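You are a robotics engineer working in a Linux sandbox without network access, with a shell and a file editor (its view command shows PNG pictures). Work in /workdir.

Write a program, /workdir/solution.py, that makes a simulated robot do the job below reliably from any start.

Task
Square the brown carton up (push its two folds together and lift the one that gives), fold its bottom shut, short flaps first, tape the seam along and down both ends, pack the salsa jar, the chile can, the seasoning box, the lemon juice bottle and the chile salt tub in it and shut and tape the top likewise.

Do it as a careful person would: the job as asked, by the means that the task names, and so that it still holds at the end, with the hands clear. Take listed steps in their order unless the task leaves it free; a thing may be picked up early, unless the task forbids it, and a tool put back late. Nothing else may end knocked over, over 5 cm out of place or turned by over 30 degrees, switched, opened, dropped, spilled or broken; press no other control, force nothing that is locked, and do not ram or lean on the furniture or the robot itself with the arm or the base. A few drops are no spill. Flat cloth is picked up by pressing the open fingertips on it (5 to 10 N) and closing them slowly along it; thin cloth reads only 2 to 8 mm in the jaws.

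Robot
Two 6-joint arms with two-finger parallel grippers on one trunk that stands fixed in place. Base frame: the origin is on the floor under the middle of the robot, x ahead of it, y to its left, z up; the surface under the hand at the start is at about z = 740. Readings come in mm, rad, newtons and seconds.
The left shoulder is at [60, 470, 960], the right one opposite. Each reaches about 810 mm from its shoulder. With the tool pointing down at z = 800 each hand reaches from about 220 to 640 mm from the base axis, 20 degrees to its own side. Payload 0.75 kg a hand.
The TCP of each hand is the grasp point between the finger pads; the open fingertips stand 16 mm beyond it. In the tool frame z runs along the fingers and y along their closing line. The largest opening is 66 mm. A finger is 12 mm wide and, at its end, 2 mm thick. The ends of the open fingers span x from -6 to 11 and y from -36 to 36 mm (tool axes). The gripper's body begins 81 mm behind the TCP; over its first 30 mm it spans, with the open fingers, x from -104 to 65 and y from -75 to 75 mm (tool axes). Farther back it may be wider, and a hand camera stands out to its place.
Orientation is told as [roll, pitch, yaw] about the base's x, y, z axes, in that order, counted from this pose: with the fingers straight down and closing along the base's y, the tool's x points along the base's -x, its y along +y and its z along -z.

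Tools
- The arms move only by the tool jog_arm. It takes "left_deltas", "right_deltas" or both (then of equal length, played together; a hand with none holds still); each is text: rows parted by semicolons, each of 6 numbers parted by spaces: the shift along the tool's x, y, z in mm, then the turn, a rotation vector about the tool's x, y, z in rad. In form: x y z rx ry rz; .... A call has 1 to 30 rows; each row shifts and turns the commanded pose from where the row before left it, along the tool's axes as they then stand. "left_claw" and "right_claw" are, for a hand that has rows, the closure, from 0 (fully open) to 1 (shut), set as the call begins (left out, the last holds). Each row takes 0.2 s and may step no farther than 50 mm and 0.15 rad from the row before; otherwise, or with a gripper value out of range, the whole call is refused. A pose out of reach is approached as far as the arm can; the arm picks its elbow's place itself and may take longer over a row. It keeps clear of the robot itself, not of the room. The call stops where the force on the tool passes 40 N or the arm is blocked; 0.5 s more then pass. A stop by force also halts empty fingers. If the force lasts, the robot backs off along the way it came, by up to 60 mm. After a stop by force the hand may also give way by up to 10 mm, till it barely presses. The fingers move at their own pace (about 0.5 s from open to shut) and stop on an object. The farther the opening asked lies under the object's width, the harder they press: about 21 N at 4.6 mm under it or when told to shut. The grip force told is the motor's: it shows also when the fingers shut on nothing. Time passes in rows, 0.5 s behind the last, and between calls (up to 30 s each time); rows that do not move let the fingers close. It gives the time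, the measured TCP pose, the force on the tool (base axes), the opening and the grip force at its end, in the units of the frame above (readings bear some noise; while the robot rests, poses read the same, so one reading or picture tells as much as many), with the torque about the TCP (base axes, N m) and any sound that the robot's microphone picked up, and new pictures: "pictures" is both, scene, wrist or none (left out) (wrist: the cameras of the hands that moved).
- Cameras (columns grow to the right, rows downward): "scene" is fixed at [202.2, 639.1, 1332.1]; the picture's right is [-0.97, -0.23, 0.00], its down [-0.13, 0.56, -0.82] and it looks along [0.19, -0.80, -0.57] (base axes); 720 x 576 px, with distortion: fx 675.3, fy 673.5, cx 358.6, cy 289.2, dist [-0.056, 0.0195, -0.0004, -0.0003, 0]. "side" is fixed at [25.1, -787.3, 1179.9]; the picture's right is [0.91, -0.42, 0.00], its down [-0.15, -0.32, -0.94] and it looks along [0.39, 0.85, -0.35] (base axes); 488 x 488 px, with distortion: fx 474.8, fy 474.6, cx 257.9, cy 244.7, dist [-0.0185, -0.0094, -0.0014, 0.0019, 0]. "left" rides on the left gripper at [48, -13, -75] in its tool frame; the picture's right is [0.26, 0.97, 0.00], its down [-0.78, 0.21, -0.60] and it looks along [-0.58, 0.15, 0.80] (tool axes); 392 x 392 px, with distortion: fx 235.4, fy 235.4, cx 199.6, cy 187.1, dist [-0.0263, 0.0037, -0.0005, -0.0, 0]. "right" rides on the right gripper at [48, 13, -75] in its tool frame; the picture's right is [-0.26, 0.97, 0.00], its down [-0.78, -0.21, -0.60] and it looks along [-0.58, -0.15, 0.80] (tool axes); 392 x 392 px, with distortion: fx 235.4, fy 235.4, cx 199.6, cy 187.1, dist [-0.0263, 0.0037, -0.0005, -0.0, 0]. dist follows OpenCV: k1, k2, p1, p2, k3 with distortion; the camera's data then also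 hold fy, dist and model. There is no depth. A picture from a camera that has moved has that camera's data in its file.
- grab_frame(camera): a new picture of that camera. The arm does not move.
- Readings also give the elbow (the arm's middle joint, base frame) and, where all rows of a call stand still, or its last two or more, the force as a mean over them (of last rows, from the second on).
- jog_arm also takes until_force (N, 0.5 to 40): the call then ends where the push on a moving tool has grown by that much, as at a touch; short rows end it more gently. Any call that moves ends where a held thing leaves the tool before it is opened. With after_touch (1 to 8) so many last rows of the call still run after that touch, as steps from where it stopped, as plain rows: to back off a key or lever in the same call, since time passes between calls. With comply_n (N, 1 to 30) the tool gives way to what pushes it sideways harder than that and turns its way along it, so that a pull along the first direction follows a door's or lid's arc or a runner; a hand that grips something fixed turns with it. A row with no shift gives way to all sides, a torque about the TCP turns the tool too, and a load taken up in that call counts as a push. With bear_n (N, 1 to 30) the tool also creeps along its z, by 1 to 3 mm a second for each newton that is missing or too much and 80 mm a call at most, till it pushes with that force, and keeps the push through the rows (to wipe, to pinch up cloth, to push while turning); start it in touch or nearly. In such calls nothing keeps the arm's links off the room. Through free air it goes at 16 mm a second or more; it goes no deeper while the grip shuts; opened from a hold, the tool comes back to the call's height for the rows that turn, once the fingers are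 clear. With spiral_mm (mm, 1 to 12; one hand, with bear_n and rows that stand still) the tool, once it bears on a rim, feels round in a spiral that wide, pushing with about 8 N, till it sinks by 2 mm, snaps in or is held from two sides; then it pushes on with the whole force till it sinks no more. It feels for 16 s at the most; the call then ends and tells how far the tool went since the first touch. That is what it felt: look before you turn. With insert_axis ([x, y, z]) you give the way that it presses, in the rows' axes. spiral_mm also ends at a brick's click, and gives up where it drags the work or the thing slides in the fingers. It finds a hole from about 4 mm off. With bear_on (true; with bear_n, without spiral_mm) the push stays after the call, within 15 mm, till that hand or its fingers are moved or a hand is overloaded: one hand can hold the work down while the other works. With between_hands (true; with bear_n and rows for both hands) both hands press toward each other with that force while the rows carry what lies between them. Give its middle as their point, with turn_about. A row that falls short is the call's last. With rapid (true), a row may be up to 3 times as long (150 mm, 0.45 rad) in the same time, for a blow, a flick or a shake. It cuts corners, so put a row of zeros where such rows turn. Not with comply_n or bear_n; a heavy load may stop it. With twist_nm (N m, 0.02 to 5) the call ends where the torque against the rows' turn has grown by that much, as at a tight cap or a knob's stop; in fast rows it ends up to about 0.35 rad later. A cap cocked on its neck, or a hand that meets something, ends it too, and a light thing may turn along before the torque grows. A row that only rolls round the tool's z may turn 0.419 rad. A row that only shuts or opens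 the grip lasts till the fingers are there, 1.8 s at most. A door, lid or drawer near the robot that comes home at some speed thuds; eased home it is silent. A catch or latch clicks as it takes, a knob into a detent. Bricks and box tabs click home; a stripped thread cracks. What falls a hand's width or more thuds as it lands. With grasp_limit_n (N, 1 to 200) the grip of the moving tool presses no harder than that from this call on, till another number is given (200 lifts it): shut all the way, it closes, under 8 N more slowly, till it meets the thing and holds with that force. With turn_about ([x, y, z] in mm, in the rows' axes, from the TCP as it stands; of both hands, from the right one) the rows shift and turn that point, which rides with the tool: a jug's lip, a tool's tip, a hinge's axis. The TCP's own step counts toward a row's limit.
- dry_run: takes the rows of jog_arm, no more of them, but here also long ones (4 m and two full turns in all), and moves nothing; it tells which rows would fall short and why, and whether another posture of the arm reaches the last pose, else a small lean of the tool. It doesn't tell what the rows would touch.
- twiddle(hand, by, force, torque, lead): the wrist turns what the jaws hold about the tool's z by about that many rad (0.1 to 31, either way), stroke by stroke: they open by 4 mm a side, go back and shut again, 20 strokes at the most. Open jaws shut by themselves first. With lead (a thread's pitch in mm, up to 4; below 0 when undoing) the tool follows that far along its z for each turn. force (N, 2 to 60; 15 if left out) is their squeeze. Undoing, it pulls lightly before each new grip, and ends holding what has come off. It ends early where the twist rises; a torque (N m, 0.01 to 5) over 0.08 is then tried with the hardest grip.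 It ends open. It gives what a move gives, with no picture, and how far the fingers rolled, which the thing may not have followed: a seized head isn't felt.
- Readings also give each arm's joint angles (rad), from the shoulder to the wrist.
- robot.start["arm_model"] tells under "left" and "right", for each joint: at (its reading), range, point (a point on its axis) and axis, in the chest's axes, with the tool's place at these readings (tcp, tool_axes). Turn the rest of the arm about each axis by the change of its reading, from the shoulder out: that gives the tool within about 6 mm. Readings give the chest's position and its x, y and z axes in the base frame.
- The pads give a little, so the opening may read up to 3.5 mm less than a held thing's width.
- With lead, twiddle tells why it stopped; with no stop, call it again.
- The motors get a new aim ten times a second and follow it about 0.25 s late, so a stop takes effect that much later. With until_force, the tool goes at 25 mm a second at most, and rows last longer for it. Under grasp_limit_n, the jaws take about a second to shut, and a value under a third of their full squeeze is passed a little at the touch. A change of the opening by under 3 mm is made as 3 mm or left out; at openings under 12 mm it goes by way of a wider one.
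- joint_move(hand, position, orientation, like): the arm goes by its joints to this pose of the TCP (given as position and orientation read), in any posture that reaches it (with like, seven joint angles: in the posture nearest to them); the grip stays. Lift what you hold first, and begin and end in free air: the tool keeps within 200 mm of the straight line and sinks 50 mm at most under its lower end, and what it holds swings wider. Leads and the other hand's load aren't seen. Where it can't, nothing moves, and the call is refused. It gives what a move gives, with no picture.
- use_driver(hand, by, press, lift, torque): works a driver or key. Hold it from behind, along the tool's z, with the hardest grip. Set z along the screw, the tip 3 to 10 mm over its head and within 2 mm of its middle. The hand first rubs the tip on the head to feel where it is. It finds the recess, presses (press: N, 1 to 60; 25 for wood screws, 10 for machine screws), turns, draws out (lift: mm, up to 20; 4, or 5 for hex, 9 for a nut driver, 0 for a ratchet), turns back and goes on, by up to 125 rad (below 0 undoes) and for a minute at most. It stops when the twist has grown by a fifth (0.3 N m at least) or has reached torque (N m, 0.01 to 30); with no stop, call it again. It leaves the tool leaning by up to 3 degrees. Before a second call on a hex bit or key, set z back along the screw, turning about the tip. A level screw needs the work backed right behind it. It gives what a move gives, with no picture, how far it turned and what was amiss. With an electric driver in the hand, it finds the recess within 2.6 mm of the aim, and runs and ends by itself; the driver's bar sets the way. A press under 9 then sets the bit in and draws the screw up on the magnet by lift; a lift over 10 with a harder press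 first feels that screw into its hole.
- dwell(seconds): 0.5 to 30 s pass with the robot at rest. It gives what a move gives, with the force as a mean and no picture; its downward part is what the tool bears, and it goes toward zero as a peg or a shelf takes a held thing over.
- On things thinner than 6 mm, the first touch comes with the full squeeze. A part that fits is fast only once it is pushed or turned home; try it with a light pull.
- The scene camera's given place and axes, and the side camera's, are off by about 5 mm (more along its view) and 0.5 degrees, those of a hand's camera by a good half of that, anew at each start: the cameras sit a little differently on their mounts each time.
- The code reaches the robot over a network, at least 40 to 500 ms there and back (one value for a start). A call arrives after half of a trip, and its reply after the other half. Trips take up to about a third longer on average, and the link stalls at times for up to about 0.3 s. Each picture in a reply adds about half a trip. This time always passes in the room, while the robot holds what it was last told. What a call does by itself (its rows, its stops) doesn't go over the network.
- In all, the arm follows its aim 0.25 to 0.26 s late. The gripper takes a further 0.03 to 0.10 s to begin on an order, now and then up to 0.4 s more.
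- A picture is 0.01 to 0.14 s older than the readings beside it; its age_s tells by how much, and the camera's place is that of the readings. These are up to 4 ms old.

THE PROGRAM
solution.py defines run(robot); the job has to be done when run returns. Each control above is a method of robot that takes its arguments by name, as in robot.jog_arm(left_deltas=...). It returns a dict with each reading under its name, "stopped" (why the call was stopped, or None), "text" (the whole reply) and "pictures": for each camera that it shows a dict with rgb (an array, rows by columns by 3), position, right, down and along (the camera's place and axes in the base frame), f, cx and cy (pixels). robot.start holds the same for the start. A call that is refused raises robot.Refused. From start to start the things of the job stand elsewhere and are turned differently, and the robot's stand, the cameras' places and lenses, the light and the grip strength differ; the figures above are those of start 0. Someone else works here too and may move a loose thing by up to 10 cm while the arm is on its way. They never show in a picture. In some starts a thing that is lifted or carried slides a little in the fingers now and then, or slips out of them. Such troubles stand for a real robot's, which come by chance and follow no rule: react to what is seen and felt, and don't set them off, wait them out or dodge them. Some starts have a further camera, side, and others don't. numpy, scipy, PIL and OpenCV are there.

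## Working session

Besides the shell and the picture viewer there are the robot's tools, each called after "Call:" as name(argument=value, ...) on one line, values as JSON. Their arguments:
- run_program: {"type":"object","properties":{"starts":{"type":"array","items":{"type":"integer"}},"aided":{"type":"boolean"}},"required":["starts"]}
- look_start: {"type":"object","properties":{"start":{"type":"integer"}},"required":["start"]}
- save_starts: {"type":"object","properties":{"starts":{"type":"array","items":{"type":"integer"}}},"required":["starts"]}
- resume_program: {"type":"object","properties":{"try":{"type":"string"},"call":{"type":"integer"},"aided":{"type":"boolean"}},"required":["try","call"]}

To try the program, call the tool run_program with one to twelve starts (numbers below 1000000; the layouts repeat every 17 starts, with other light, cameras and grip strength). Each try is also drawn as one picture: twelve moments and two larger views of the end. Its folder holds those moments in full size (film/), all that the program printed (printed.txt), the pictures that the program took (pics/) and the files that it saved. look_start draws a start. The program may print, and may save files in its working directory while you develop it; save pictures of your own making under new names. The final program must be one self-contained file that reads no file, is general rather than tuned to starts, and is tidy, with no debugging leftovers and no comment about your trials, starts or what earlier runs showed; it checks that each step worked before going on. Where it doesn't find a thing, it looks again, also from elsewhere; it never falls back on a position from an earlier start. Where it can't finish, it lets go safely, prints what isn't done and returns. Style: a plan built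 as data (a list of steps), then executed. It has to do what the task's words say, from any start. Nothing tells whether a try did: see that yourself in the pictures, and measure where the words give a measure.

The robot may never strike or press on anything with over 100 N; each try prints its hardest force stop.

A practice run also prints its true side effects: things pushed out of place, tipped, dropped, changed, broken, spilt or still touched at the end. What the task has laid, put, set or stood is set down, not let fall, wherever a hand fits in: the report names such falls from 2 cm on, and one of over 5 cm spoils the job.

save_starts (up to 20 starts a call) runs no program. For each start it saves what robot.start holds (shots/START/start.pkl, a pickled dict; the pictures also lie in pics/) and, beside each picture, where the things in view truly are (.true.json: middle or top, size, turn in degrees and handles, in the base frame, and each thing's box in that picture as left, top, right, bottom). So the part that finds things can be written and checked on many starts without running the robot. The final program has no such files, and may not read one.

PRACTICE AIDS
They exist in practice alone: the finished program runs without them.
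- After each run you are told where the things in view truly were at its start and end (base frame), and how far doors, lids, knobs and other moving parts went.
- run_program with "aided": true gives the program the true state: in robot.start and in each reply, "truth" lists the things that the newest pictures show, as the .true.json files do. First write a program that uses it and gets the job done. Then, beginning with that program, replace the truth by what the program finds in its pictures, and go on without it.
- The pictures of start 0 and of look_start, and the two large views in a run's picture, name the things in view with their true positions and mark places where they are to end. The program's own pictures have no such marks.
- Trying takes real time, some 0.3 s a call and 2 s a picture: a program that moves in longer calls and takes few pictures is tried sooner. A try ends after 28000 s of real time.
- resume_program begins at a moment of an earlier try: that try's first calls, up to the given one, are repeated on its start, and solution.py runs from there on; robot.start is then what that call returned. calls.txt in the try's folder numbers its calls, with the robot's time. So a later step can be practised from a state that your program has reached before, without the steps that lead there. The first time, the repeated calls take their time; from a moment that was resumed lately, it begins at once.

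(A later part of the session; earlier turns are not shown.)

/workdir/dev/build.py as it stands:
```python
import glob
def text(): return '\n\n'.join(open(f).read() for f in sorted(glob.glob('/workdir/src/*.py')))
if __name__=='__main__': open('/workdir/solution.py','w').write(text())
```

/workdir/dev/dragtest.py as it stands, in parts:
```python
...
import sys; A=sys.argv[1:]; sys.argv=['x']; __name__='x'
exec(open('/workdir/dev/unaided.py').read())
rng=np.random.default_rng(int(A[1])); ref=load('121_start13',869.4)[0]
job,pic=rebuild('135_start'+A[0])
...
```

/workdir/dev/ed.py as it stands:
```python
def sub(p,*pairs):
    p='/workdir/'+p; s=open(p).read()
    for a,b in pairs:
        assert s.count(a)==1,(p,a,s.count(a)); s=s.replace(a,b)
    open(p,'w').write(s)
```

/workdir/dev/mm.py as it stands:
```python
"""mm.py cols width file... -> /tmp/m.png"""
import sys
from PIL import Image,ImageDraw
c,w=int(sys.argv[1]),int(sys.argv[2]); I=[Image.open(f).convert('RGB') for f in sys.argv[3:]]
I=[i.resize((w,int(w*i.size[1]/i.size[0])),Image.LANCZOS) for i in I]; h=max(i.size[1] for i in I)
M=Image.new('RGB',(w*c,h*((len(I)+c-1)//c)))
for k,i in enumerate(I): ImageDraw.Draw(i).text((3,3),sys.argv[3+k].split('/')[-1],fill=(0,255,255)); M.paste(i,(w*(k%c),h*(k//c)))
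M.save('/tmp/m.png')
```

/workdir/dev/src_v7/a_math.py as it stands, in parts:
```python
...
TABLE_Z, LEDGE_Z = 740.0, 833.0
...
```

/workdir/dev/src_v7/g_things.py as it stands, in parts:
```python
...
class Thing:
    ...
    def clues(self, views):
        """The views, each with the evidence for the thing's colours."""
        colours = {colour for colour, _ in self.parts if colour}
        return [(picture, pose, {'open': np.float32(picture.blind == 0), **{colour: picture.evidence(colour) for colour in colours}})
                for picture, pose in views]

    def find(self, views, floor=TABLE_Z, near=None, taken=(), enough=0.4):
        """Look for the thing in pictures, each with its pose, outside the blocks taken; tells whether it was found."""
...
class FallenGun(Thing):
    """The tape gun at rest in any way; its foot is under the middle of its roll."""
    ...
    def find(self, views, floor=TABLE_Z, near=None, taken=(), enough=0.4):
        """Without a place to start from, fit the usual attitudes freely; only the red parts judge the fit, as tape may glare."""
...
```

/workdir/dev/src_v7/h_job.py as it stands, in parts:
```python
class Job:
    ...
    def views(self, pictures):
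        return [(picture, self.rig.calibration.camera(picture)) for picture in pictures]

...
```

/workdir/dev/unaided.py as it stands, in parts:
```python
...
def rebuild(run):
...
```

View /tmp/m.png

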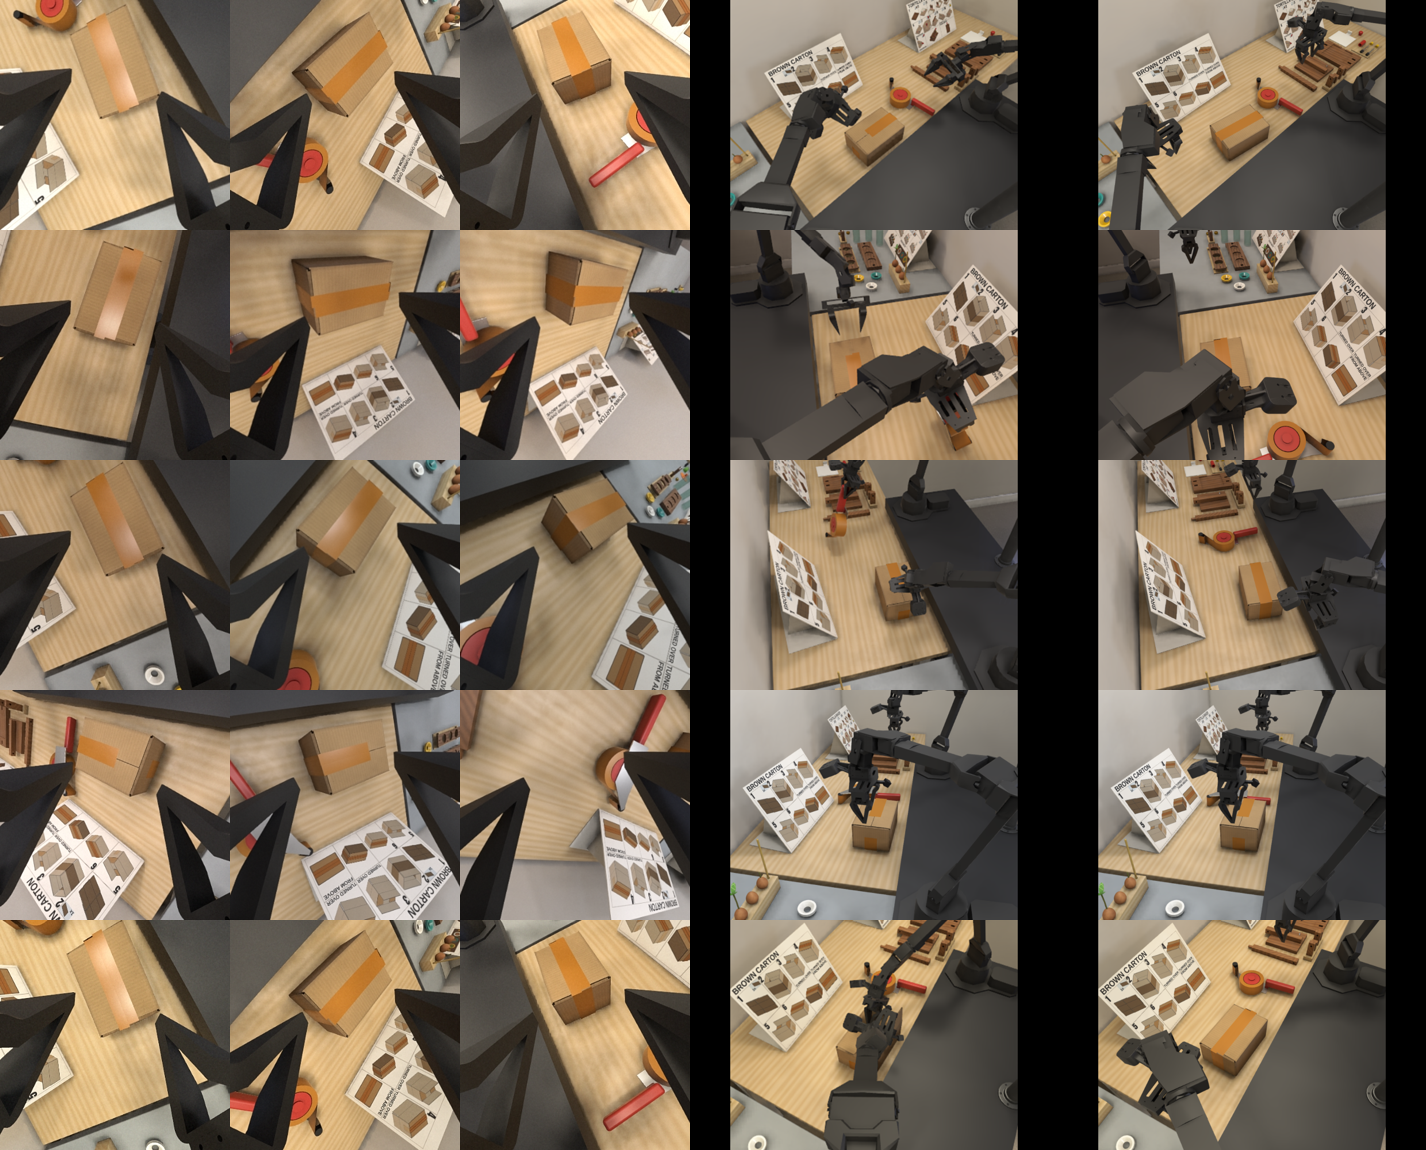

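```bash
cd /workdir && cat src/g_things.py; cat dev/unaided.py; cat dev/harness.py; cat dev/droptest.py; ls runs/138_start1008/pics | tail -30; tail -30 runs/138_start1008/calls.txt | cut -c1-150
```

```text
GUN_GRIP, GUN_ROLLER, GUN_ROLL = np.array([-93.8, -16.9, 29.0]), np.array([141.5, -50.5, 29.0]), (36.0, 8.5)


def lathe(*rings, at=(0.0, 0.0)):
    """Points on rings, each given by its radius and height."""
    return np.array([[*at, z] + radius * heading(angle) for radius, z in rings for angle in range(0, 360, 15)])


class Thing:
    """A loose thing: coloured convex parts, blocks to keep clear of, and the width, depth and force of its grip.

    It looks the same after a turn by its period (0 if it is round); the part with the number `mark` gives it away.
    """

    def __init__(self, name, parts, solids, grip, period=0, mark=0):
        self.name, self.parts, self.solids, self.period, self.mark = name, parts, solids, period, mark
        self.grip, self.depth, self.squeeze = grip
        self.height = max(solid.corners()[:, 2].max() for solid in solids)
        self.foot, self.yaw, self.hold, self.score, self.shown = None, 0.0, None, 0.0, 0.0
        self.upset = np.zeros(3), np.eye(3)

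    def tipped(self, place, frame, width, period):
        """The same thing, when a fall has shifted and turned it so; it is then gripped at another width."""
        shape = Thing(f'fallen {self.name}', [(colour, place + points @ frame.T) for colour, points in self.parts],
                      [solid.moved(place, frame) for solid in self.solids], (width, 0, self.squeeze), period)
        shape.upset = place, frame
        return shape

    def fallen(self):
        """The same thing, lying on its side with its top toward its y."""
        half = self.solids[0].half
        return self.tipped(half[1] * UP - half[2] * heading(90), about(0, rad(-90)), 2 * half[1], 90 if self.period else 360)

    def blocks(self, foot=None, yaw=None):
        foot, frame = self.foot if foot is None else foot, about(2, rad(self.yaw if yaw is None else yaw))
        return [solid.moved(foot, frame) for solid in self.solids]

    def match(self, views, foot, yaw, reach, step):
        """The best place within reach of a guess, how well the colours fit there (up to 1) and how much was seen."""
        offsets = np.arange(-reach, reach + 0.01, step)
        shifts = np.stack(np.meshgrid(offsets, offsets, [0.0], indexing='ij'), -1)[:, :, 0]
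        parts = [foot + points @ about(2, rad(yaw)).T for _, points in self.parts]
        middle, total, seen = np.vstack(parts).mean(0), np.zeros(shifts.shape[:2]), 0.0
        for picture, pose, evidence in views:
            pixels, depth = picture.project(np.vstack(parts), pose)
            if depth.min() < 70 or not picture.shows(pixels, depth, 0).any():
                continue
            moves = picture.project(middle + shifts, pose)[0] - picture.project(middle, pose)[0]
            pad = int(min(np.abs(moves).max(), 150)) + 2
            low = np.maximum(np.floor(pixels.min(0)).astype(int) - 1, -pad)
            size = np.minimum(np.ceil(pixels.max(0)).astype(int) + 2, picture.size + pad) - low
            labels = np.zeros(size[::-1] * 2, np.uint8)
            for k, points in sorted(enumerate(parts), key=lambda part: -norm(part[1].mean(0) - pose[0])):
                outline = np.rint(((picture.project(points, pose)[0] - low) * 2 + 0.5) * 16).astype(np.int32)
                cv2.fillConvexPoly(labels, cv2.convexHull(outline), k + 1, shift=4)
            weight, fits = depth.mean() / picture.focal[0], 0
            for k, colour in ((k, colour) for k, (colour, _) in enumerate(self.parts) if colour):
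                mask = cv2.resize((labels == k + 1).astype(np.float32), None, fx=0.5, fy=0.5, interpolation=cv2.INTER_AREA)
                fits = fits + cv2.matchTemplate(cut(evidence[colour], low - pad, size + 2 * pad), mask, cv2.TM_CCORR)
                seen += weight * (mask * cut(evidence['open'], low, size)).sum()
            total += weight * picture.sample(fits, moves + pad)
        best = np.unravel_index(total.argmax(), total.shape)
        return foot + shifts[best], total[best] / (seen + 250), seen

    def refine(self, views, foot, yaw, swing):
        """Place, yaw, score and the amount seen near a guess."""
        mark = level(self.parts[self.mark][1].mean(0))
        for reach, step, turns in ((30, 2.0, np.arange(-swing, swing + 1, 15)), (8, 1.0, (-8, -4, 0, 4, 8)), (3, 0.5, (-2, -1, 0, 1, 2))):
            found = [(*self.match(views, foot + (about(2, rad(yaw)) - about(2, rad(yaw + by))) @ mark, yaw + by, reach, step), yaw + by)
                     for by in (turns if self.period else [0])]
            foot, score, seen, yaw = max(found, key=lambda one: one[1] * one[2] ** 0.5)
            if score < 0.15:
                break
        return foot, yaw, score, seen

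    def guesses(self, views, floor):
        """Places where the colour of the marking part shows."""
        (colour, points), places = self.parts[self.mark], []
        middle = (points.min(0) + points.max(0)) / 2
        for picture, pose, evidence in views:
            mask = cv2.morphologyEx((evidence[colour] > 0.5).astype(np.uint8), cv2.MORPH_CLOSE, np.ones((5, 5), np.uint8))
            _, _, stats, centres = cv2.connectedComponentsWithStats(mask)
            for area, centre in zip(stats[1:, 4], centres[1:]):
                ray = picture.rays(centre, pose)[0]
                distance = (floor + middle[2] - pose[0][2]) / min(ray[2], -0.1)
                place, area = pose[0] + ray * distance - middle, area * (distance / picture.focal[0]) ** 2
                if 200 < area < 14000 and -100 < place[0] < 740 and abs(place[1]) < 480:
                    places.append(level(place) + floor * UP)
        places.sort(key=lambda place: -sum(norm(place - other) < 25 for other in places))
        return [place for k, place in enumerate(places) if all(norm(place - other) > 18 for other in places[:k])][:16]

    def clues(self, views):
        """The views, each with the evidence for the thing's colours."""
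        colours = {colour for colour, _ in self.parts if colour}
        return [(picture, pose, {'open': np.float32(picture.blind == 0), **{colour: picture.evidence(colour) for colour in colours}})
                for picture, pose in views]

    def find(self, views, floor=TABLE_Z, near=None, taken=(), enough=0.4):
        """Look for the thing in pictures, each with its pose, outside the blocks taken; tells whether it was found."""
        views = self.clues(views)
        found = [] if near is None else [self.refine(views, near, self.yaw, 0)]
        if not found or found[0][2] < enough + 0.15:
            found += [self.refine(views, place, 0.0, self.period / 2)
                      for place in self.guesses(views, floor) if near is None or norm(place - near) < 150]
        found = [one for one in found if all(block.distance(one[0] + 20 * UP) > 8 for block in taken)]
        foot, yaw, self.score, self.shown = max(found, key=lambda one: (one[2] > enough, one[2] * one[3] ** 0.5), default=(None, 0, 0, 0))
        if self.score > enough:
            self.foot, self.yaw = foot, yaw
        return self.score > enough


def cut(image, low, size):
    """A window of an image, with zeros beyond its borders."""
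    return cv2.warpAffine(image, np.float32([[1, 0, -low[0]], [0, 1, -low[1]]]), (int(size[0]), int(size[1])), flags=cv2.INTER_NEAREST)


def can(radius, height, at=(0.0, 0.0)):
    return Block((*at, height / 2), (radius, radius, height / 2), rounding=radius)


def groceries():
    box = Block((0, 0, 39), (38, 17, 39))
    return [
        Thing('salsa jar', [('red', lathe((26, 1), (28, 6), (28, 56), (25, 66))), ('gold', lathe((25.5, 66), (25.5, 76)))], [can(28, 76)], (56, 9, 18)),
        Thing('chile can', [('green', lathe((27, 1), (27, 59))), ('grey', lathe((27, 59), (27, 60)))], [can(27, 60)], (54, 2, 18)),
        Thing('seasoning box', [('blue', box.corners())], [box], (34, 7, 10), 180),
        Thing('lemon juice bottle', [('yellow', lathe((20, 0), (21, 4), (21, 55), (10, 68))), ('green', lathe((9.5, 68), (9.5, 84)))], [can(21, 84)], (19, -3.5, 14)),
        Thing('chile salt tub', [('orange', lathe((20.5, 0), (20.5, 67))), ('black', lathe((21.5, 67), (21.5, 82)))], [can(21.5, 82)], (43, 6, 11))]


def tape_gun():
    """The tape gun lying on its side; its x runs from the handle to the roller."""
    handle = Block((-89, -17, 29), (64, 10, 15))
    parts = [('red', handle.corners()), (None, lathe((54, 2), (54, 53), at=GUN_ROLL)), ('red', lathe((38, 53), (38, 54), at=GUN_ROLL))]
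    return Thing('tape gun', parts, [handle, can(54, 58, GUN_ROLL), Block((115, -35, 28), (40, 30, 28))], (20, 0, 200), 360, 2)


def gun_pose(x, y, z, yaw, slope, roll):
    """The gun's origin and axes from its state: the middle of its roll, its yaw, the rise of its nose and its turn about the handle."""
    frame = about(2, rad(yaw)) @ about(1, rad(-slope)) @ about(0, rad(roll))
    return np.array([x, y, z]) - frame @ [*GUN_ROLL, 29], frame


def resting_height(roll):
    """How high over the table the middle of the gun's roll is."""
    return 55 * abs(np.sin(rad(roll))) + 28 * abs(np.cos(rad(roll)))


class FallenGun(Thing):
    """The tape gun at rest in any way; its foot is under the middle of its roll."""
    ATTITUDES = (0, 0), (0, 180), (21, -90), (-5, -90), (-28, -90), (-50, -90), (7, 90), (-25, 90)

    def __init__(self):
        self.model = tape_gun()
        axle = lathe((2, 0), (4, 0), (6, 0), at=GUN_ROLL)
        plate = np.vstack([axle, [(-40, -34, 0), (150, -58, 0), (150, -44, 0), (48, 20, 0), (-40, 14, 0)]])
        span = np.vstack([lathe((10, 5), (10, 53), at=GUN_ROLLER[:2]), [(85, 25, 5), (85, 25, 53)]])
        self.model.parts[1:2] = [('glossy tape', lathe((54, 5), (54, 53), at=GUN_ROLL)), ('glossy tape', span), (None, plate),
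                                 ('red', lathe((38, 5), at=GUN_ROLL))]
        super().__init__('fallen tape gun', self.model.parts, self.model.solids, (20, 0, 200), 360)
        self.attitude = None

    @property
    def state(self):
        return np.r_[self.foot + self.attitude[0] * UP, self.yaw, self.attitude[1:]]

    def tilt(self, height, slope, roll):
        shape = self.model.tipped(*gun_pose(0, 0, height, 0, slope, roll), 20 if abs(wrap(roll, 180)) < 45 else 35, 360)
        self.parts, self.solids, self.upset, self.grip = shape.parts, shape.solids, shape.upset, shape.grip
        self.attitude = height, slope, roll

    def misfit(self, views, floor, state):
        """How badly the gun in some state explains the colours in some views."""
        place, frame = gun_pose(*state)
        parts, total = [(colour, place + points @ frame.T) for colour, points in self.model.parts], 0.0
        for picture, pose, evidence in views:
            labels = np.zeros(picture.blind.shape, np.uint8)
            for colour, points in sorted(parts, key=lambda part: -norm(part[1].mean(0) - pose[0])):
                outline = np.rint(np.clip(picture.project(points, pose)[0], -900, 1500) * 16).astype(np.int32)
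                cv2.fillConvexPoly(labels, cv2.convexHull(outline), (None, 'red', 'glossy tape').index(colour), shift=4)
            total += 2 * evidence['red'][labels == 1].sum() + evidence['glossy tape'][labels == 2].sum()
        return 3 * abs(state[2] - floor - resting_height(state[5])) - total

    def find(self, views, floor=TABLE_Z, near=None, taken=(), enough=0.4):
        """Without a place to start from, fit the usual attitudes freely; only the red parts judge the fit, as tape may glare."""
        if near is None:
            guesses, misfit = [], functools.partial(self.misfit, self.clues(views), floor)
            for slope, roll in self.ATTITUDES:
                self.tilt(resting_height(roll), slope, roll)
                guesses += [self.state] if super().find(views, floor, None, taken, 0.15) else []
            if not guesses:
                return False
            for size, count in ((12.0, 4), (5.0, 2)):
                guesses = [descend(misfit, guess, size) for guess in sorted(guesses, key=misfit)[:count]]
            x, y, z, self.yaw, slope, roll = min(guesses, key=misfit)
            self.tilt(z - floor, slope, wrap(roll))
            self.parts = [(colour if colour == 'red' else None, points) for colour, points in self.parts]
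            near = np.array([x, y, floor])
        return super().find(views, floor, near, taken, enough)
"""rebuild calibration and pictures of an unaided run from its pics: job,pic=rebuild('135_start120')"""
exec(open('/workdir/dev/fk.py').read())
import json
from PIL import Image
def rebuild(run):
    n=int(run.split('start')[1]); F=Fake(n); job=B.Job(Proxy(F)); D=f'/workdir/runs/{run}/pics/'; seat={}
    for h in HANDS:
        d=F.start['pictures'][h]; p,R=job.arms[h].pose; C=B.Picture(h,d,None,np.zeros(2)).told; seat[h]=((C[0]-p)@R,R.T@C[1])
    def pic(name):
        d=json.load(open(D+name+'.json')); d['rgb']=np.array(Image.open(D+name+'.png').convert('RGB')); cam=name.split('_')[1]
        P=B.Picture(cam,d,None,job.rig.casts[cam]); P.name=name
        if cam in HANDS:
            R=P.told[1]@seat[cam][1].T; L=job.arms[cam].linkage; P.joints=L.posture((P.told[0]-R@seat[cam][0],R))
            p,R=L.pose(P.joints+job.rig.calibration.zero(cam))
            for s in(-1,1): P.hide(p+finger_points(66,s)@R.T,job.rig.calibration.camera(P),8)
        return P
    f=f'/workdir/dev/cache_{run}.pkl'
    if os.path.exists(f):
        job=pickle.load(open(f,'rb'))
    else:
        names=sorted(x[:-4] for x in os.listdir(D) if x.endswith('png') and not x.startswith('000'))
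        calls=[l.split() for l in open(f'/workdir/runs/{run}/calls.txt')]; k=0
        for a,b in zip(calls,calls[1:]):
            k+=a[3]=='grab_frame'
            if k>10 and float(b[1])-float(a[1])>6: break
        job.pictures=[pic(x) for x in names[:k]]
        fit=B.find_flat_carton(job,job.pictures[2:4]+[p for p in job.pictures if p.joints is None])
        fit=B.Fit(job.rig.calibration,job.pictures,fit.carton,{'x':25,'y':25,'yaw':5}).from_afar(); print(k,'pictures; score',fit.score()); fit.keep(); job.believe(fit.carton); B.balance_colours(job); B.find_things(job)
        job.rig.robot=None; pickle.dump(job,open(f,'wb'))
    job.rig.robot=Proxy(F)
    return job,pic
if __name__=='__main__':
    job,pic=rebuild(sys.argv[1]); print(sys.argv[1],'gun',job.gun_home,'site',job.site,{n.split()[-1]:f0(t.foot) for n,t in job.groceries.items()})
"""dev runner: runs PLAN steps, saves the job after each step for resumes, logs truth"""
import sys,types,pickle,glob,time,resource,traceback,os
import numpy as np
resource.setrlimit(resource.RLIMIT_CPU,(1300,1300))
B=types.ModuleType('built'); sys.modules['built']=B
for _f in sorted(glob.glob('/workdir/src/*.py')): exec(compile(open(_f).read(),_f,'exec'),B.__dict__)
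globals().update({k:v for k,v in B.__dict__.items() if not k.startswith('__')})
np.set_printoptions(precision=1,suppress=True,linewidth=220)
f0=lambda a:','.join('%.0f'%x for x in np.ravel(a))
class Proxy:
    def __init__(s,robot): s.robot=robot; s.start=s.last=robot.start; s.Refused=robot.Refused; s.T={}; s.fresh={}; s.log=[]
    def __getattr__(s,n):
        if n.startswith('__'): raise AttributeError(n)
        def call(**k):
            r=getattr(s.robot,n)(**k); s.last=r if 'time_s' in r else s.last
            if n=='grab_frame': s.fresh={t['name']:t for t in r.get('truth') or []}; s.T.update(s.fresh)
            if r.get('stopped'): print('  STOP',r['time_s'],r['stopped'][:150])
            for l in r.get('text','').split('\n'):
                if ('heard' in l and l.replace('rip','').replace('snap','').strip(' ,')!='heard:') or 'short' in l: print('  ',r['time_s'],l[:150])
            s.log.append((n,k,{a:b for a,b in r.items() if a not in('pictures','text')})); return r
        return call
SEEN=[]; _pic=B.Rig.picture
def _keep(s,camera): p=_pic(s,camera); p.time=s.robot.last['time_s']; p.truth=dict(s.robot.fresh); p.pose=s.calibration.camera(p); SEEN.append(p); return p
B.Rig.picture=_keep
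def key(r): return np.r_[r['time_s']/1.5,np.r_[r['left_joint angles'],r['right_joint angles']]/.01]
def save(job,k):
    P=job.rig.robot; job.rig.robot=None
    if type(P.robot).__name__!='Fake':
        pickle.dump((job,k,P.T),open('job_%07.1f.pkl'%P.last['time_s'],'wb')); np.save('job_%07.1f.npy'%P.last['time_s'],key(P.last)); pickle.dump(P.log,open('log.pkl','wb')); pickle.dump(SEEN,open('seen_%07.1f.pkl'%P.last['time_s'],'wb')); SEEN.clear()
    job.rig.robot=P
B.Picture.__getstate__=lambda s:{k:v for k,v in s.__dict__.items() if k!='tones'}
def _set(s,d):
    s.__dict__.update(d); l=np.log(cv2.GaussianBlur(s.rgb.astype(np.float32),(0,0),0.8)+10); s.tones=np.dstack([l.mean(-1),l[...,0]-l[...,1],l[...,1]-l[...,2]])
B.Picture.__setstate__=_set
def load(run,t=None):
    fs=sorted(glob.glob(f'/workdir/runs/{run}*/job_*.pkl')); f=fs[-1] if t is None else min(fs,key=lambda f:abs(float(f[-11:-4])-t))
    return pickle.load(open(f,'rb'))
B.Thing.upset=(np.zeros(3),np.eye(3)); B.Arm.adrift=False; B.Arm.cargo=[]; B.Arm.point=np.zeros(3)
def begin(robot):
    P=Proxy(robot)
    if 'job' in vars(robot): job,k,P.T=robot.job
    elif robot.start['time_s']==0: return B.Job(P),0
    else:
        d,f=min((np.abs(np.load(f)-key(robot.start)).max(),f) for f in sorted(glob.glob('/workdir/runs/*/job_*.npy'))[::-1]); print('state',f[14:],'%.1f'%d); assert d<2
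        job,k,P.T=pickle.load(open(f[:-3]+'pkl','rb'))
    for t in B.groceries(): g=job.groceries[t.name]; g.grip,g.depth,g.parts,g.squeeze=t.grip,t.depth,t.parts,t.squeeze; job.gun.squeeze=200
    job.rig.robot=P; job.rig.note(robot.start); job.__dict__.setdefault('taped_end',0); job.__dict__.setdefault('strip_unchecked',False); return job,k
def truth(job,tag='',cam=None):
    P=job.rig.robot
    if cam: P.grab_frame(camera=cam)
    T=P.fresh; c=T.get('brown carton'); o=f"{tag} t={P.last['time_s']:.0f} "
    if c: o+=f"C {f0(c['centre'])} y{c['yaw']:.0f} t{c['tilt']} "
    w=[180-t['now'] if 'back' in n else t['now'] for n,t in T.items() if n.endswith('wall')]
    if w: o+='a=%.0f'%w[0]
    o+=''.join(f" {''.join(x[0] for x in n.split()[2:4]).upper()}={t['now']:.0f}" for n,t in sorted(T.items()) if 'flap' in n and abs(t['now'])>2.5 and not('bottom' in n and c and c['centre'][2]<815 and t['now']>85))
    if c and c['centre'][2]>785 and c['centre'][2]<815:
        for n in job.groceries:
            t=T.get(n)
            if t and norm(level(np.array(t['centre'])-c['centre']))<150: o+=f" {n.split()[-1]} {f0(t['centre'])}"+(f" t{t['tilt']}" if t.get('tilt',0)>2 else '')
    for h in getattr(job,'watch',()):
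        a=job.arms[h]
        if a.pose[0][2]<1010: o+=f" |{h[0]} tip {f0(a.tip())} d{f0(a.target[0]-a.pose[0])} F{f0(a.force)} g{a.gap:.0f}"
    print(o)
def belief(job):
    c=job.carton
    if c is not None: print('   b',f0(c.plates()[0][0]),'y%.0f'%bearing(c.frame[:,0]),'a=%.0f'%c.angles['walls'],' '.join(f"{''.join(x[0] for x in n.split()).upper()}={a:.0f}" for n,a in sorted(c.angles.items()) if n!='walls' and abs(a)>2.5 and not('bottom' in n and c.frame[2,1]>.5)))
def where(): return ''.join(l[:150].strip()+' / ' for l in traceback.format_exc().splitlines()[3:] if l.strip().startswith('File') and 'a_math' not in l).replace('File "/workdir/src/','').replace('", line ',':').replace('.py','')
def loud(fn):
    def f(job,*a):
        try: fn(job,*a)
        except Exception: print('  !!',where()); truth(job,'  !!','scene'); belief(job); raise
    return f
_acc=B.Job.accept
def _accept(s,fit):
    ok=_acc(s,fit); P=s.rig.robot
    if type(P.robot).__name__!='Fake' and (not ok or fit.score()<.5): print(f"  fit t={P.last['time_s']:.0f} {fit.score():.2f} n{fit.counts.sum():.0f}",ok)
    return ok
B.Job.accept=_accept
_tp=B.taped
def _taped(job,p): ok=_tp(job,p); ok or print('  not taped'); return ok
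B.taped=_taped
def steps(job,k,last=99,retry=False):
    P=job.rig.robot
    for i in range(k,min(last+1,len(B.PLAN))):
        name,fn,*a=B.PLAN[i]; c0=time.process_time(); t0=P.last['time_s']
        try: assert B.perform(job,name,loud(fn),*a) if retry else fn(job,*a) is None
        except Exception: print('FAILED',i,name); print(where(),traceback.format_exc().splitlines()[-1][:130]); save(job,i); truth(job,'','scene'); belief(job); return False
        P.grab_frame(camera='scene'); save(job,i+1); truth(job,f"== {i} ({P.last['time_s']-t0:.0f}s) {P.last['time_s']}"); i in(1,2) or 15<i<21 or belief(job)
    return True
def trace(job,hands='lr',cam='scene'):
    "truth after every Rig.go"
    go=B.Rig.go; job.watch=[h for h in HANDS if h[0] in hands]
    def g(s,*a,**k):
        r=go(s,*a,**k); truth(job,'  L%d'%[f.lineno for f in traceback.extract_stack() if 'f_rig' not in f.filename][-2],cam); return r
    B.Rig.go=g
def gun_truth(job):
    P=job.rig.robot; g=P.fresh.get('red tape gun')
    if not g or not g.get('handles'): return None
    c=np.array(g['centre']); d=np.array(g['handles'][0])-c; p,R=job.arms['right'].pose
    z=-R[:,0]; e=unit(-d); z=unit(z-e*(z@e)); f=np.cross(z,e); a=np.arctan2(16.9,93.8)
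    x=e*np.cos(a)-f*np.sin(a); Rg=np.column_stack([x,np.cross(z,x),z]); return c+Rg@[141.5,-50.5,0],Rg
def gun_st(job,tag,cam='scene'):
    P=job.rig.robot; r=P.grab_frame(camera=cam); G=gun_truth(job); a=job.arms['right']; p,R=a.pose; T=P.T
    from PIL import Image; Image.fromarray(r['pictures'][cam]['rgb']).save(tag+'.png')
    Mt=(np.array(T['brown carton']['centre'])+T['brown carton back wall']['centre'])/2; ut=heading(T['brown carton']['yaw']); ut*=-np.sign(ut[1])
    M,u,v=B.standing(job.carton); o,F=job.gun.hold; d=p+R@(o+F@B.GUN_ROLLER)-M
    s=f"{tag} t={P.last['time_s']:.0f} bel {f0([d@u,d@v,d[2]-55])}"
    if G: d=G[0]-Mt; s+=f" true {f0([d@ut,d@cross(UP,ut),d[2]-55])} n{np.degrees(np.arctan2(-G[1][2,1],-G[1][2,0])):.0f}"
    s+=f" M {f0(Mt)} y{T['brown carton']['yaw']:.0f} "+' '.join(f"{t['now']:.0f}" for n,t in sorted(T.items()) if 'flap' in n and abs(t['now'])>5 and ('front' in n or 'back' in n))
    job.gerr=(G[0]-Mt)-(p+R@(o+F@B.GUN_ROLLER)-M) if G else np.zeros(3)
    print(s,'d',f0(a.target[0]-p),'F',f0(a.force),'g%.1f'%a.gap,[(n,t.get('centre'),t.get('size')) for n,t in P.fresh.items() if 'tape' in n and 'gun' not in n] or '')
_mg=B.measure_gun
def _measure(job,pics):
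    sc=_mg(job,pics)
    if sc<800 or np.abs((job.gun.seat-B.GUN_SEAT)/[14,9,12,3,7,5]).max()>1: print('  gun %.0f'%sc,f0(job.gun.seat))
    return sc
B.measure_gun=_measure
import sys; sys.path.insert(0,'/workdir/dev')
from harness import *
def run(robot):
    T0=time.time(); out=sys.stdout; sys.stdout=open('full.txt','w')
    try: job,k=begin(robot); ok=steps(job,k,10,retry=True)
    finally: sys.stdout.close(); sys.stdout=out
    print('\n'.join(l[:170] for l in open('full.txt').read().splitlines() if l.startswith(('Trouble','FAILED'))))
    if not ok: return
    P,rig=job.rig.robot,job.rig; rng=np.random.default_rng(int(job.gun.foot[0]*10))
    def tell(name):
        f=getattr(B,name)
        def g(job,*a):
            s=[f0(x.state) if hasattr(x,'state') else f0([*x.foot,x.yaw]) for x in a if isinstance(x,B.Thing)]
            print('  ',name,'t=%.0f'%P.last['time_s'],s[-1:]); return f(job,*a)
        setattr(B,name,g)
    for n in ('drag_gun','make_room','raise_gun','turn_upright','tip_up','park'): tell(n)
    def drop(height):
        rig.go(rolling(job,145,-40,30),rolling(job,152,height,37),step=12); rig.claw({'right':27},rows=3); rig.claw({'right':0}); raise Trouble('practice drop')
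    real=B.run_tape
    def once(job,across):
        real(job,across); B.run_tape=real; job.strip_unchecked=True; drop(37)
    B.run_tape=once
    def report(tag,ok,name='red tape gun'):
        P.grab_frame(camera='scene'); g=P.T.get(name,{}); save(job,12)
        print(tag,ok,'t=%.0f'%P.last['time_s'],'true',g.get('centre'),g.get('yaw'),g.get('tilt'),'home',f0(job.gun_home[0]),'real %.0f cpu %.0f'%(time.time()-T0,time.process_time())); return ok
    if not report('tape',B.perform(job,'tape',loud(B.tape_half))): return
    for n in range(2):
        todo=[1]
        def again(job):
            if todo:
                todo.pop(); B.take_gun(job); rig.travel(rolling(job,155,70,40),pace=.8); rig.go(rolling(job,152,rng.uniform(15,60),37),step=12)
                rig.claw({'right':27},rows=3); rig.claw({'right':0}); raise Trouble('practice drop')
            B.return_gun(job)
        if time.time()-T0>1150 or not report('drop',B.perform(job,'drop',again)): return
    far=[t for t in job.groceries.values() if t.foot[2]==740 and not t.period]
    if far and time.time()-T0<1200:
        t=min(far,key=lambda t:abs(t.foot[1])); todo=[1]
        def topple(job):
            if todo:
                todo.pop(); h=B.pick(job,t,lambda:B.best_grasp(job,t)); p,R=job.arms[h].target; rig.shift({h:35.}); rig.go({h:(p+35*UP,R@about(0,.5))} if rig.posture(h,(p+35*UP,R@about(0,.5))) is not None else {h:(p+35*UP,R@about(0,-.5))})
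                rig.claw({h:66}); rig.shift({h:40.}); rig.claw({h:0}); raise Trouble('practice drop')
            if t.name not in rig.things: B.find_again(job,t)
        report(t.name,B.perform(job,'topple',topple),t.name)
596_side.json
596_side.png
601_scene.json
601_scene.png
602_side.json
602_side.png
604_left.json
604_left.png
605_right.json
605_right.png
608_right.json
608_right.png
609_scene.json
609_scene.png
610_side.json
610_side.png
615_scene.json
615_scene.png
616_side.json
616_side.png
618_left.json
618_left.png
619_right.json
619_right.png
622_right.json
622_right.png
623_scene.json
623_scene.png
624_side.json
624_side.png
547 996.3 s jog_arm
548 997.0 s joint_move
549 997.1 s grab_frame
550 997.2 s grab_frame
551 999.1 s jog_arm
552 999.1 s grab_frame
553 999.3 s grab_frame
554 1005.2 s jog_arm
555 1007.8 s jog_arm
556 1007.9 s grab_frame
557 1008.0 s grab_frame
558 1008.1 s grab_frame
559 1039.1 s jog_arm
560 1039.9 s joint_move
561 1042.1 s jog_arm
562 1042.9 s joint_move
563 1043.0 s grab_frame
564 1043.1 s grab_frame
565 1044.7 s jog_arm
566 1044.8 s grab_frame
567 1044.9 s grab_frame
568 1050.6 s jog_arm
569 1052.6 s jog_arm
570 1052.7 s grab_frame
571 1052.8 s grab_frame
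572 1052.9 s grab_frame
573 1083.9 s jog_arm
574 1084.7 s joint_move
575 1086.9 s jog_arm
576 1087.7 s joint_move
```

```bash
cd /workdir && cat > /tmp/e.py <<'E'
exec(open('/workdir/dev/ed.py').read())
sub('src/g_things.py',("functools.partial(self.misfit, self.clues(views), floor)","functools.partial(self.misfit, self.model.clues(views), floor)"))
E
python3 /tmp/e.py; cat > /tmp/t.py <<'E'
__name__='x'
exec(open('/workdir/dev/unaided.py').read())
t=time.time(); job,pic=rebuild('138_start1008'); print('rebuild',time.time()-t, job.gun_home)
ps=[pic(n) for n in ('622_right','623_scene','624_side')]
for n in list(job.rig.things):
    if n in job.groceries or n=='tape gun': del job.rig.things[n]
g=B.FallenGun()
for floor in (TABLE_Z,LEDGE_Z,TABLE_Z):
    t=time.time(); ok=g.find(job.views(ps),floor,enough=.25); print(floor,ok,'%.2f'%g.score,f0(g.state) if g.foot is not None else None,'%.1fs'%(time.time()-t))
pickle.dump(g,open('/tmp/g.pkl','wb'))
E
timeout 170 python3 /tmp/t.py; cat dev/dragtest.py | head -40; python3 dev/mm.py 3 1300 runs/138_start1008/pics/62[234]_*.png
```

```text
17 pictures; score 0.6432328522474
rebuild 8.869256973266602 (array([ 353.4, -383.8,  740. ]), np.float64(6.0))
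740.0 True 0.56 409,-269,766,9,3,-180 20.1s
833.0 False -0.01 307,-105,890,-60,-26,86 21.2s
740.0 True 0.56 409,-269,766,9,3,-180 20.5s
"""drag planner over fallen states"""
import sys; A=sys.argv[1:]; sys.argv=['x']; __name__='x'
exec(open('/workdir/dev/unaided.py').read())
rng=np.random.default_rng(int(A[1])); ref=load('121_start13',869.4)[0]
job,pic=rebuild('135_start'+A[0])
for n,t in job.groceries.items():
    if t.foot[0]<520: del job.rig.things[n]
del job.rig.things['tape gun']; c=ref.carton; c=c.set({n:90. for n in c.angles}); c=c.changed({'x':312-c.middle[0],'y':-c.middle[1]}); job.believe(c)
S=[(573,-263,768,-55,4,178),(314,-172,799,-15,-8,-92),(530,-265,794,-23,-26,-86),(466,-236,795,-26,22,-90)]
while len(S)<40:
    roll=rng.choice([0,180,-90,-90,90]); s=(rng.uniform(250,570),rng.uniform(-380,-160),740+resting_height(roll),rng.uniform(-180,180) if len(S)%2 else rng.uniform(-90,100),{0:0,180:0,-90:rng.choice([21,-26]),90:7}[roll],roll)
    p,R=gun_pose(*s)
    if least_distance(p+np.vstack([b.skin(20) for b in job.gun.solids])@R.T,job.rig.obstacles('table')+[NEIGHBOURS])>0: S.append(s)
for s in S:
    G=B.FallenGun(); G.tilt(s[2]-740,*s[4:]); G.foot,G.yaw=np.array([*s[:2],740.]),s[3]; job.note(G); t=time.process_time(); o='NONE'
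    for k,w in enumerate(homeward(job,G)[:12]):
        plan=dragging(job,G,*w)
        if plan:
            pts=np.vstack([b.skin(20) for b in job.gun.solids]); cl=min(least_distance(p+pts@R.T,job.rig.obstacles('table',G.name,'unknown')+[NEIGHBOURS]) for p,R in [gun_pose(*x) for x in w[0]])
            e=w[0][-1]; G.tilt(e[2]-740,*e[4:]); G.foot,G.yaw=np.array([*e[:2],740.]),e[3]; g=gun_grasp(G)
            o=f"way {k} {plan[0]} n{len(w[0])} end {f0(e)} clear {cl:.0f}"+(f" raise {job.rig.workable('right',[sighting(g),backed(g,48),g,*raising(g,G.yaw)],but=beside(job,G))}" if not w[1] else ''); break
    if o=='NONE':
        top=G.state[:3]+resting_height(s[5])*UP; sh=level(job.gun_home[0]+[50,-30,0]-top); sh*=min(1,90/norm(sh)); pl=drawing(job,G,top,sh)
        o+=f" draw {pl and pl[0]} {f0(sh)} near "+str([(n.split()[-1],round((best_grasp(job,t) or [0,0,-99])[2])) for n,t in job.groceries.items() if n in job.rig.things and G.blocks()[0].distance(t.foot)<100])
        G.foot=G.foot+sh; job.note(G); o+=' then '+str(any(dragging(job,G,*w) for w in homeward(job,G)[:12]))
    if 'NONE' in o or len(A)>2: print(A[0],f0(s),o,'%.0fs'%(time.process_time()-t))
```

View /tmp/m.png

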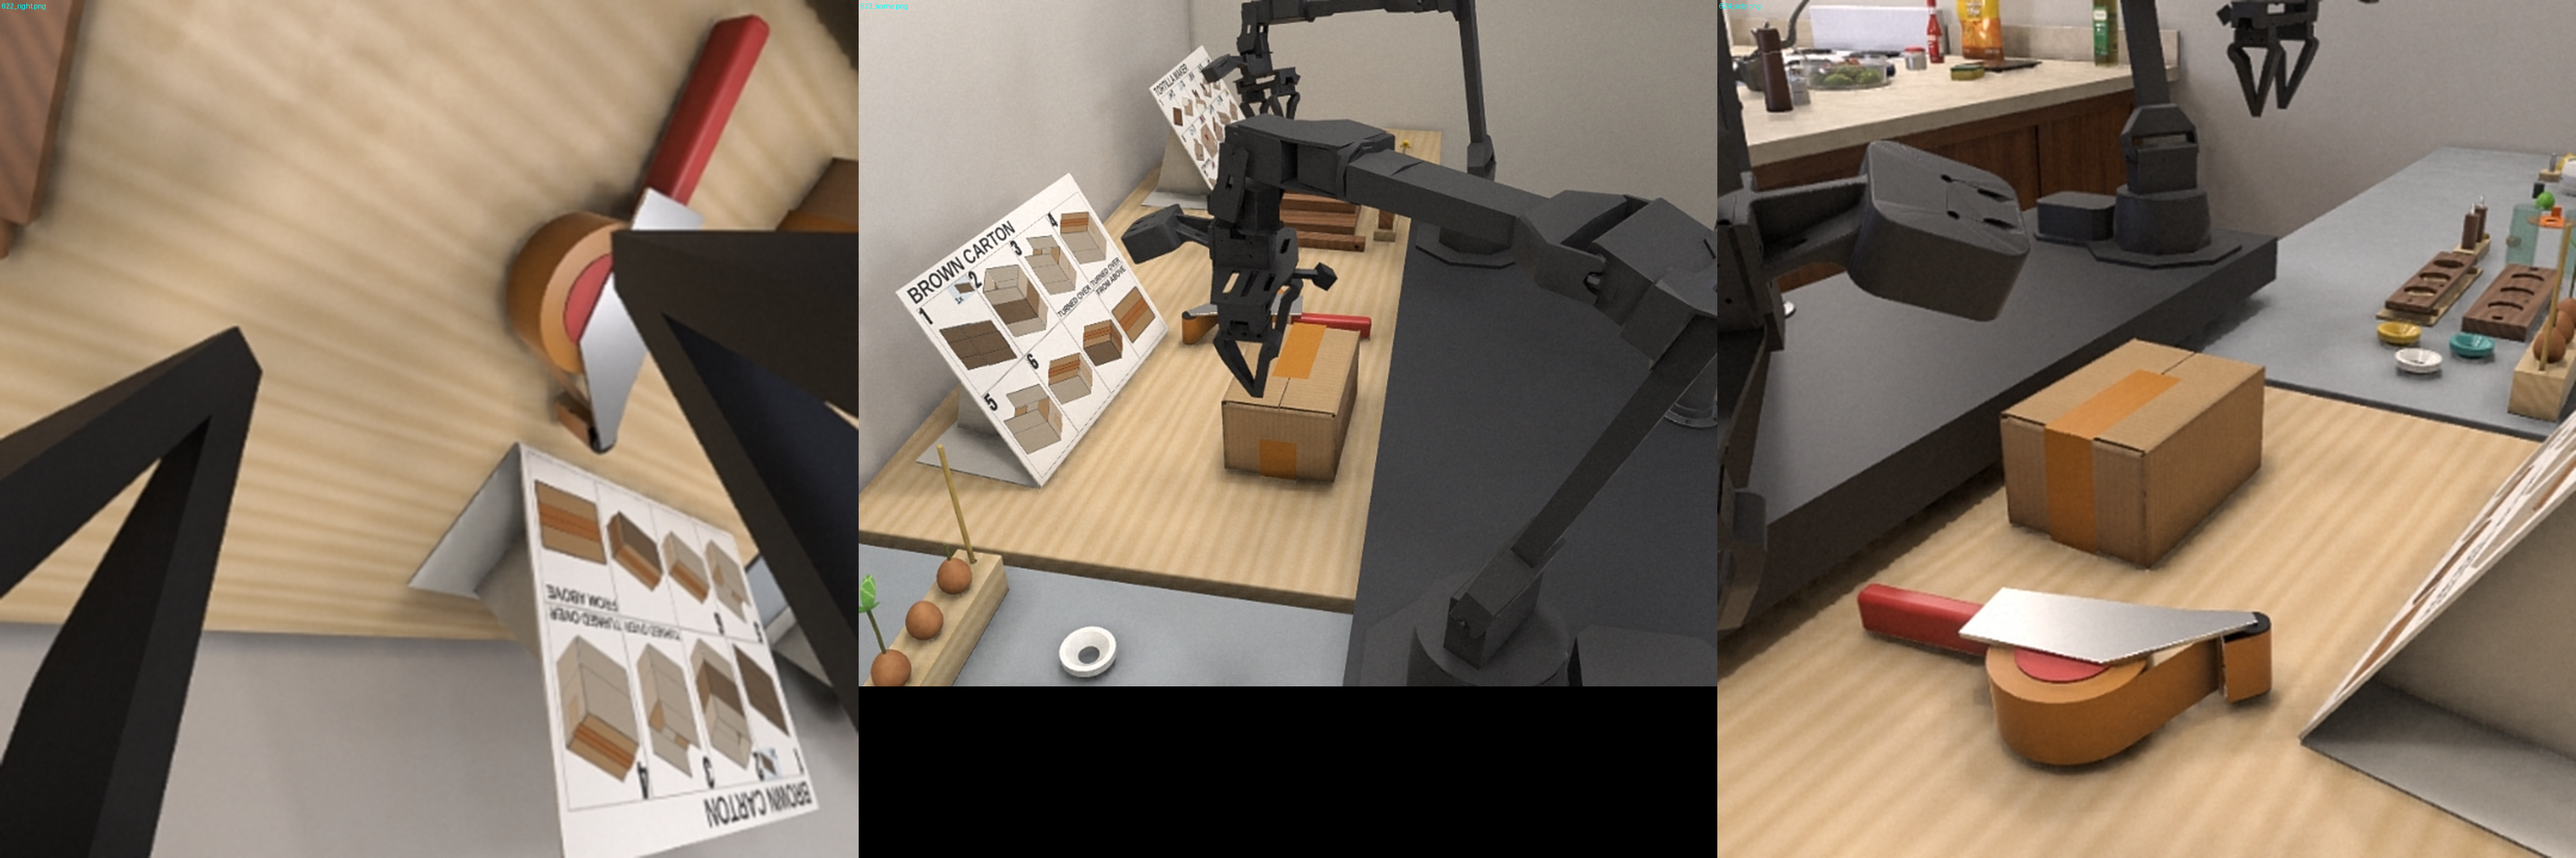

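```bash
cd /workdir && python3 dev/build.py && cp solution.py dev/built_v8.py && rm -rf dev/src_v8 && cp -r src dev/src_v8 && diff dev/built_v7.py solution.py; for d in runs/13[78]_*; do echo $d $(ls -l --time-style=+%T $d/pics/*.png | awk '{print $6}' | sort | sed -n '1p;$p') $(stat -c %y $d/film.png | cut -c12-19); done; nproc; cat src/n_pack.py
```

```text
1174c1174
<             guesses, misfit = [], functools.partial(self.misfit, self.clues(views), floor)
---
>             guesses, misfit = [], functools.partial(self.misfit, self.model.clues(views), floor)
runs/137_start1000 00:00:00 00:00:00 00:00:00
runs/137_start1001 00:00:00 00:00:00 00:00:00
runs/137_start1002 00:00:00 00:00:00 00:00:00
runs/137_start1003 00:00:00 00:00:00 00:00:00
runs/137_start1004 00:00:00 00:00:00 00:00:00
runs/138_start1005 00:00:00 00:00:00 00:00:00
runs/138_start1006 00:00:00 00:00:00 00:00:00
runs/138_start1007 00:00:00 00:00:00 00:00:00
runs/138_start1008 00:00:00 00:00:00 00:00:00
runs/138_start1009 00:00:00 00:00:00 00:00:00
2
SLOTS = {'salsa jar': (45, 38, 'chile can'), 'chile can': (45, 39, 'salsa jar'), 'seasoning box': (0, -24, 'seasoning box'),
         'lemon juice bottle': (58, -39, 'chile salt tub'), 'chile salt tub': (56, -39, 'lemon juice bottle')}


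def spread_flaps(job):
    """Bend the short top flaps outward, so that a hand fits between them."""
    rig, shut = job.rig, dict.fromkeys(HANDS, 0)
    for attempt in range(3):
        centre(job)
        carton = job.carton
        flaps = upper_flaps(carton, standing(carton)[1])
        way = [(30, 52), (0, 55), (-28, 47), (-48, 26), (-56, 2), (-52, -16), (-58, 20), (-45, 100)]
        rig.travel(tucking(carton, 30, 100, 25, 0), claw=shut, within=4)
        rig.go(*[tucking(carton, *point, 25, 0) for point in way], step=11)
        job.believe(carton.set(dict.fromkeys(flaps, -50.0)))
        job.observe(dict.fromkeys(flaps, (-80, -16)))
        if max(job.carton.angles[flap] for flap in flaps) < -36:
            return
    raise Trouble('the top flaps do not stay spread')


def slot(job, thing):
    """Where a thing is to stand in the carton, and its yaw. Of two that share a row, each takes its own side."""
    (middle, along, far), (at, across, partner) = standing(job.carton), SLOTS[thing.name]
    other = job.groceries[partner].foot
    side = np.sign((middle if other[2] == FLOOR_Z else thing.foot) @ along - other @ along)
    return level(middle + side * at * along + across * far) + FLOOR_Z * UP, bearing(far)


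def entering(job, hand, pose, foot):
    """The way of a hand in over the end of the carton and down to the pose that sets a thing on its foot."""
    middle, along, far = standing(job.carton)
    inward = far * ((middle - foot) @ far)
    return [raised(pose, level(middle - foot) + 95 * SIDE[hand] * along - 0.5 * inward + 165 * UP),
            raised(pose, 0.1 * inward + 100 * UP), pose]


def best_entry(job, hand, thing, foot, poses):
    """Of some poses that set a thing in the carton: the merit, the room around the hand and the index of the best."""
    rig, found = job.rig, [(-99.0, -99.0, 0)]
    blocks = [Block(block.middle + 15 * block.frame[:, 2], block.half + 15 * UP, block.frame) for block in job.carton.blocks()]
    blocks += [other.blocks()[0] for other in job.groceries.values() if other.foot[2] == FLOOR_Z and other is not thing]
    points = hand_points(hand, thing.grip + 8)
    for k, pose in enumerate(poses):
        q = rig.posture(hand, pose, 0.15)
        room = -99 if q is None else min(block.distance(pose[0] + points @ pose[1].T).min() for block in blocks)
        if room > -4 and rig.workable(hand, entering(job, hand, pose, foot), room=0.1):
            found.append((min(room, 14) - 1.5 * abs(q[5] - q[0]), room, k))
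    return max(found)


def packing_grasp(job, thing):
    """The hand and pose that take a thing so that it can be set in its slot, or None."""
    (foot, yaw), found = slot(job, thing), []
    for hand, lean in itertools.product(HANDS, (21, 24, 27, 29, 32)):
        merit, room, _ = best_entry(job, hand, thing, foot, grasps(thing, foot, yaw, [lean]))
        option = best_grasp(job, thing, [hand], [lean], [(0,)]) if room > -4 else None
        if option and option[2] > 4:
            found.append((merit + min(option[2], 10), *option[:2]))
    return max(found, key=lambda one: one[0])[1:] if found else None


def packed(job, hand, thing):
    """Whether a thing that was just set down shows in the carton or, failing that, nowhere outside it."""
    foot, pictures = thing.foot, []
    for elevation in (80, 68):
        pictures += job.look({hand: job.viewpoint(hand, foot + 60 * UP, 240, (60, 90, 120, 150), (elevation,))})
        if thing.find(job.views(pictures), FLOOR_Z, near=foot, enough=0.3) and norm(thing.foot - foot) < 40:
            job.note(thing)
            return True
        thing.foot = foot
    job.rest(hand)
    pictures += [job.rig.picture(camera) for camera in job.rig.fixed_cameras]
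    if thing.find(job.views(pictures), taken=[Block(job.carton.middle, (120, 60, 85), job.carton.frame)], enough=0.5):
        job.note(thing)
    return thing.foot[2] == FLOOR_Z


def pack(job, name):
    """Set a grocery upright in its slot in the carton."""
    rig, thing = job.rig, job.groceries[name]
    for attempt in range(6):
        if thing.foot[2] == FLOOR_Z:
            return
        centre(job)
        if packing_grasp(job, thing) is None:
            park(job, thing)
            continue
        hand = pick(job, thing, lambda: packing_grasp(job, thing))
        lift(job, hand, thing)
        foot, yaw = slot(job, thing)
        swings = range(0, 360, 180 if thing.period else 10)
        best = best_entry(job, hand, thing, foot, [carried_to(thing, foot, yaw + swing) for swing in swings])[2]
        watcher = OTHER[hand]
        rig.travel({watcher: job.viewpoint(watcher, job.carton.middle, 330)}, claw={watcher: 66})
        rig.travel({hand: entering(job, hand, carried_to(thing, foot, yaw + swings[best]), foot)[0]}, pace=0.85)
        check_hold(job, hand, thing)
        job.observe(hands=[watcher], distances=(330, 380))
        foot, yaw = slot(job, thing)
        way = entering(job, hand, carried_to(thing, foot, yaw + swings[best]), foot)
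        rig.go(*[{hand: pose} for pose in way[:2]], step=22)
        rig.settle(hand, within=1.5)
        put(job, hand, thing, foot, yaw + swings[best], thing.grip + 8, way[1])
        job.rest(watcher)
        if packed(job, hand, thing):
            return
    raise Trouble(f'the {name} could not be packed')
```

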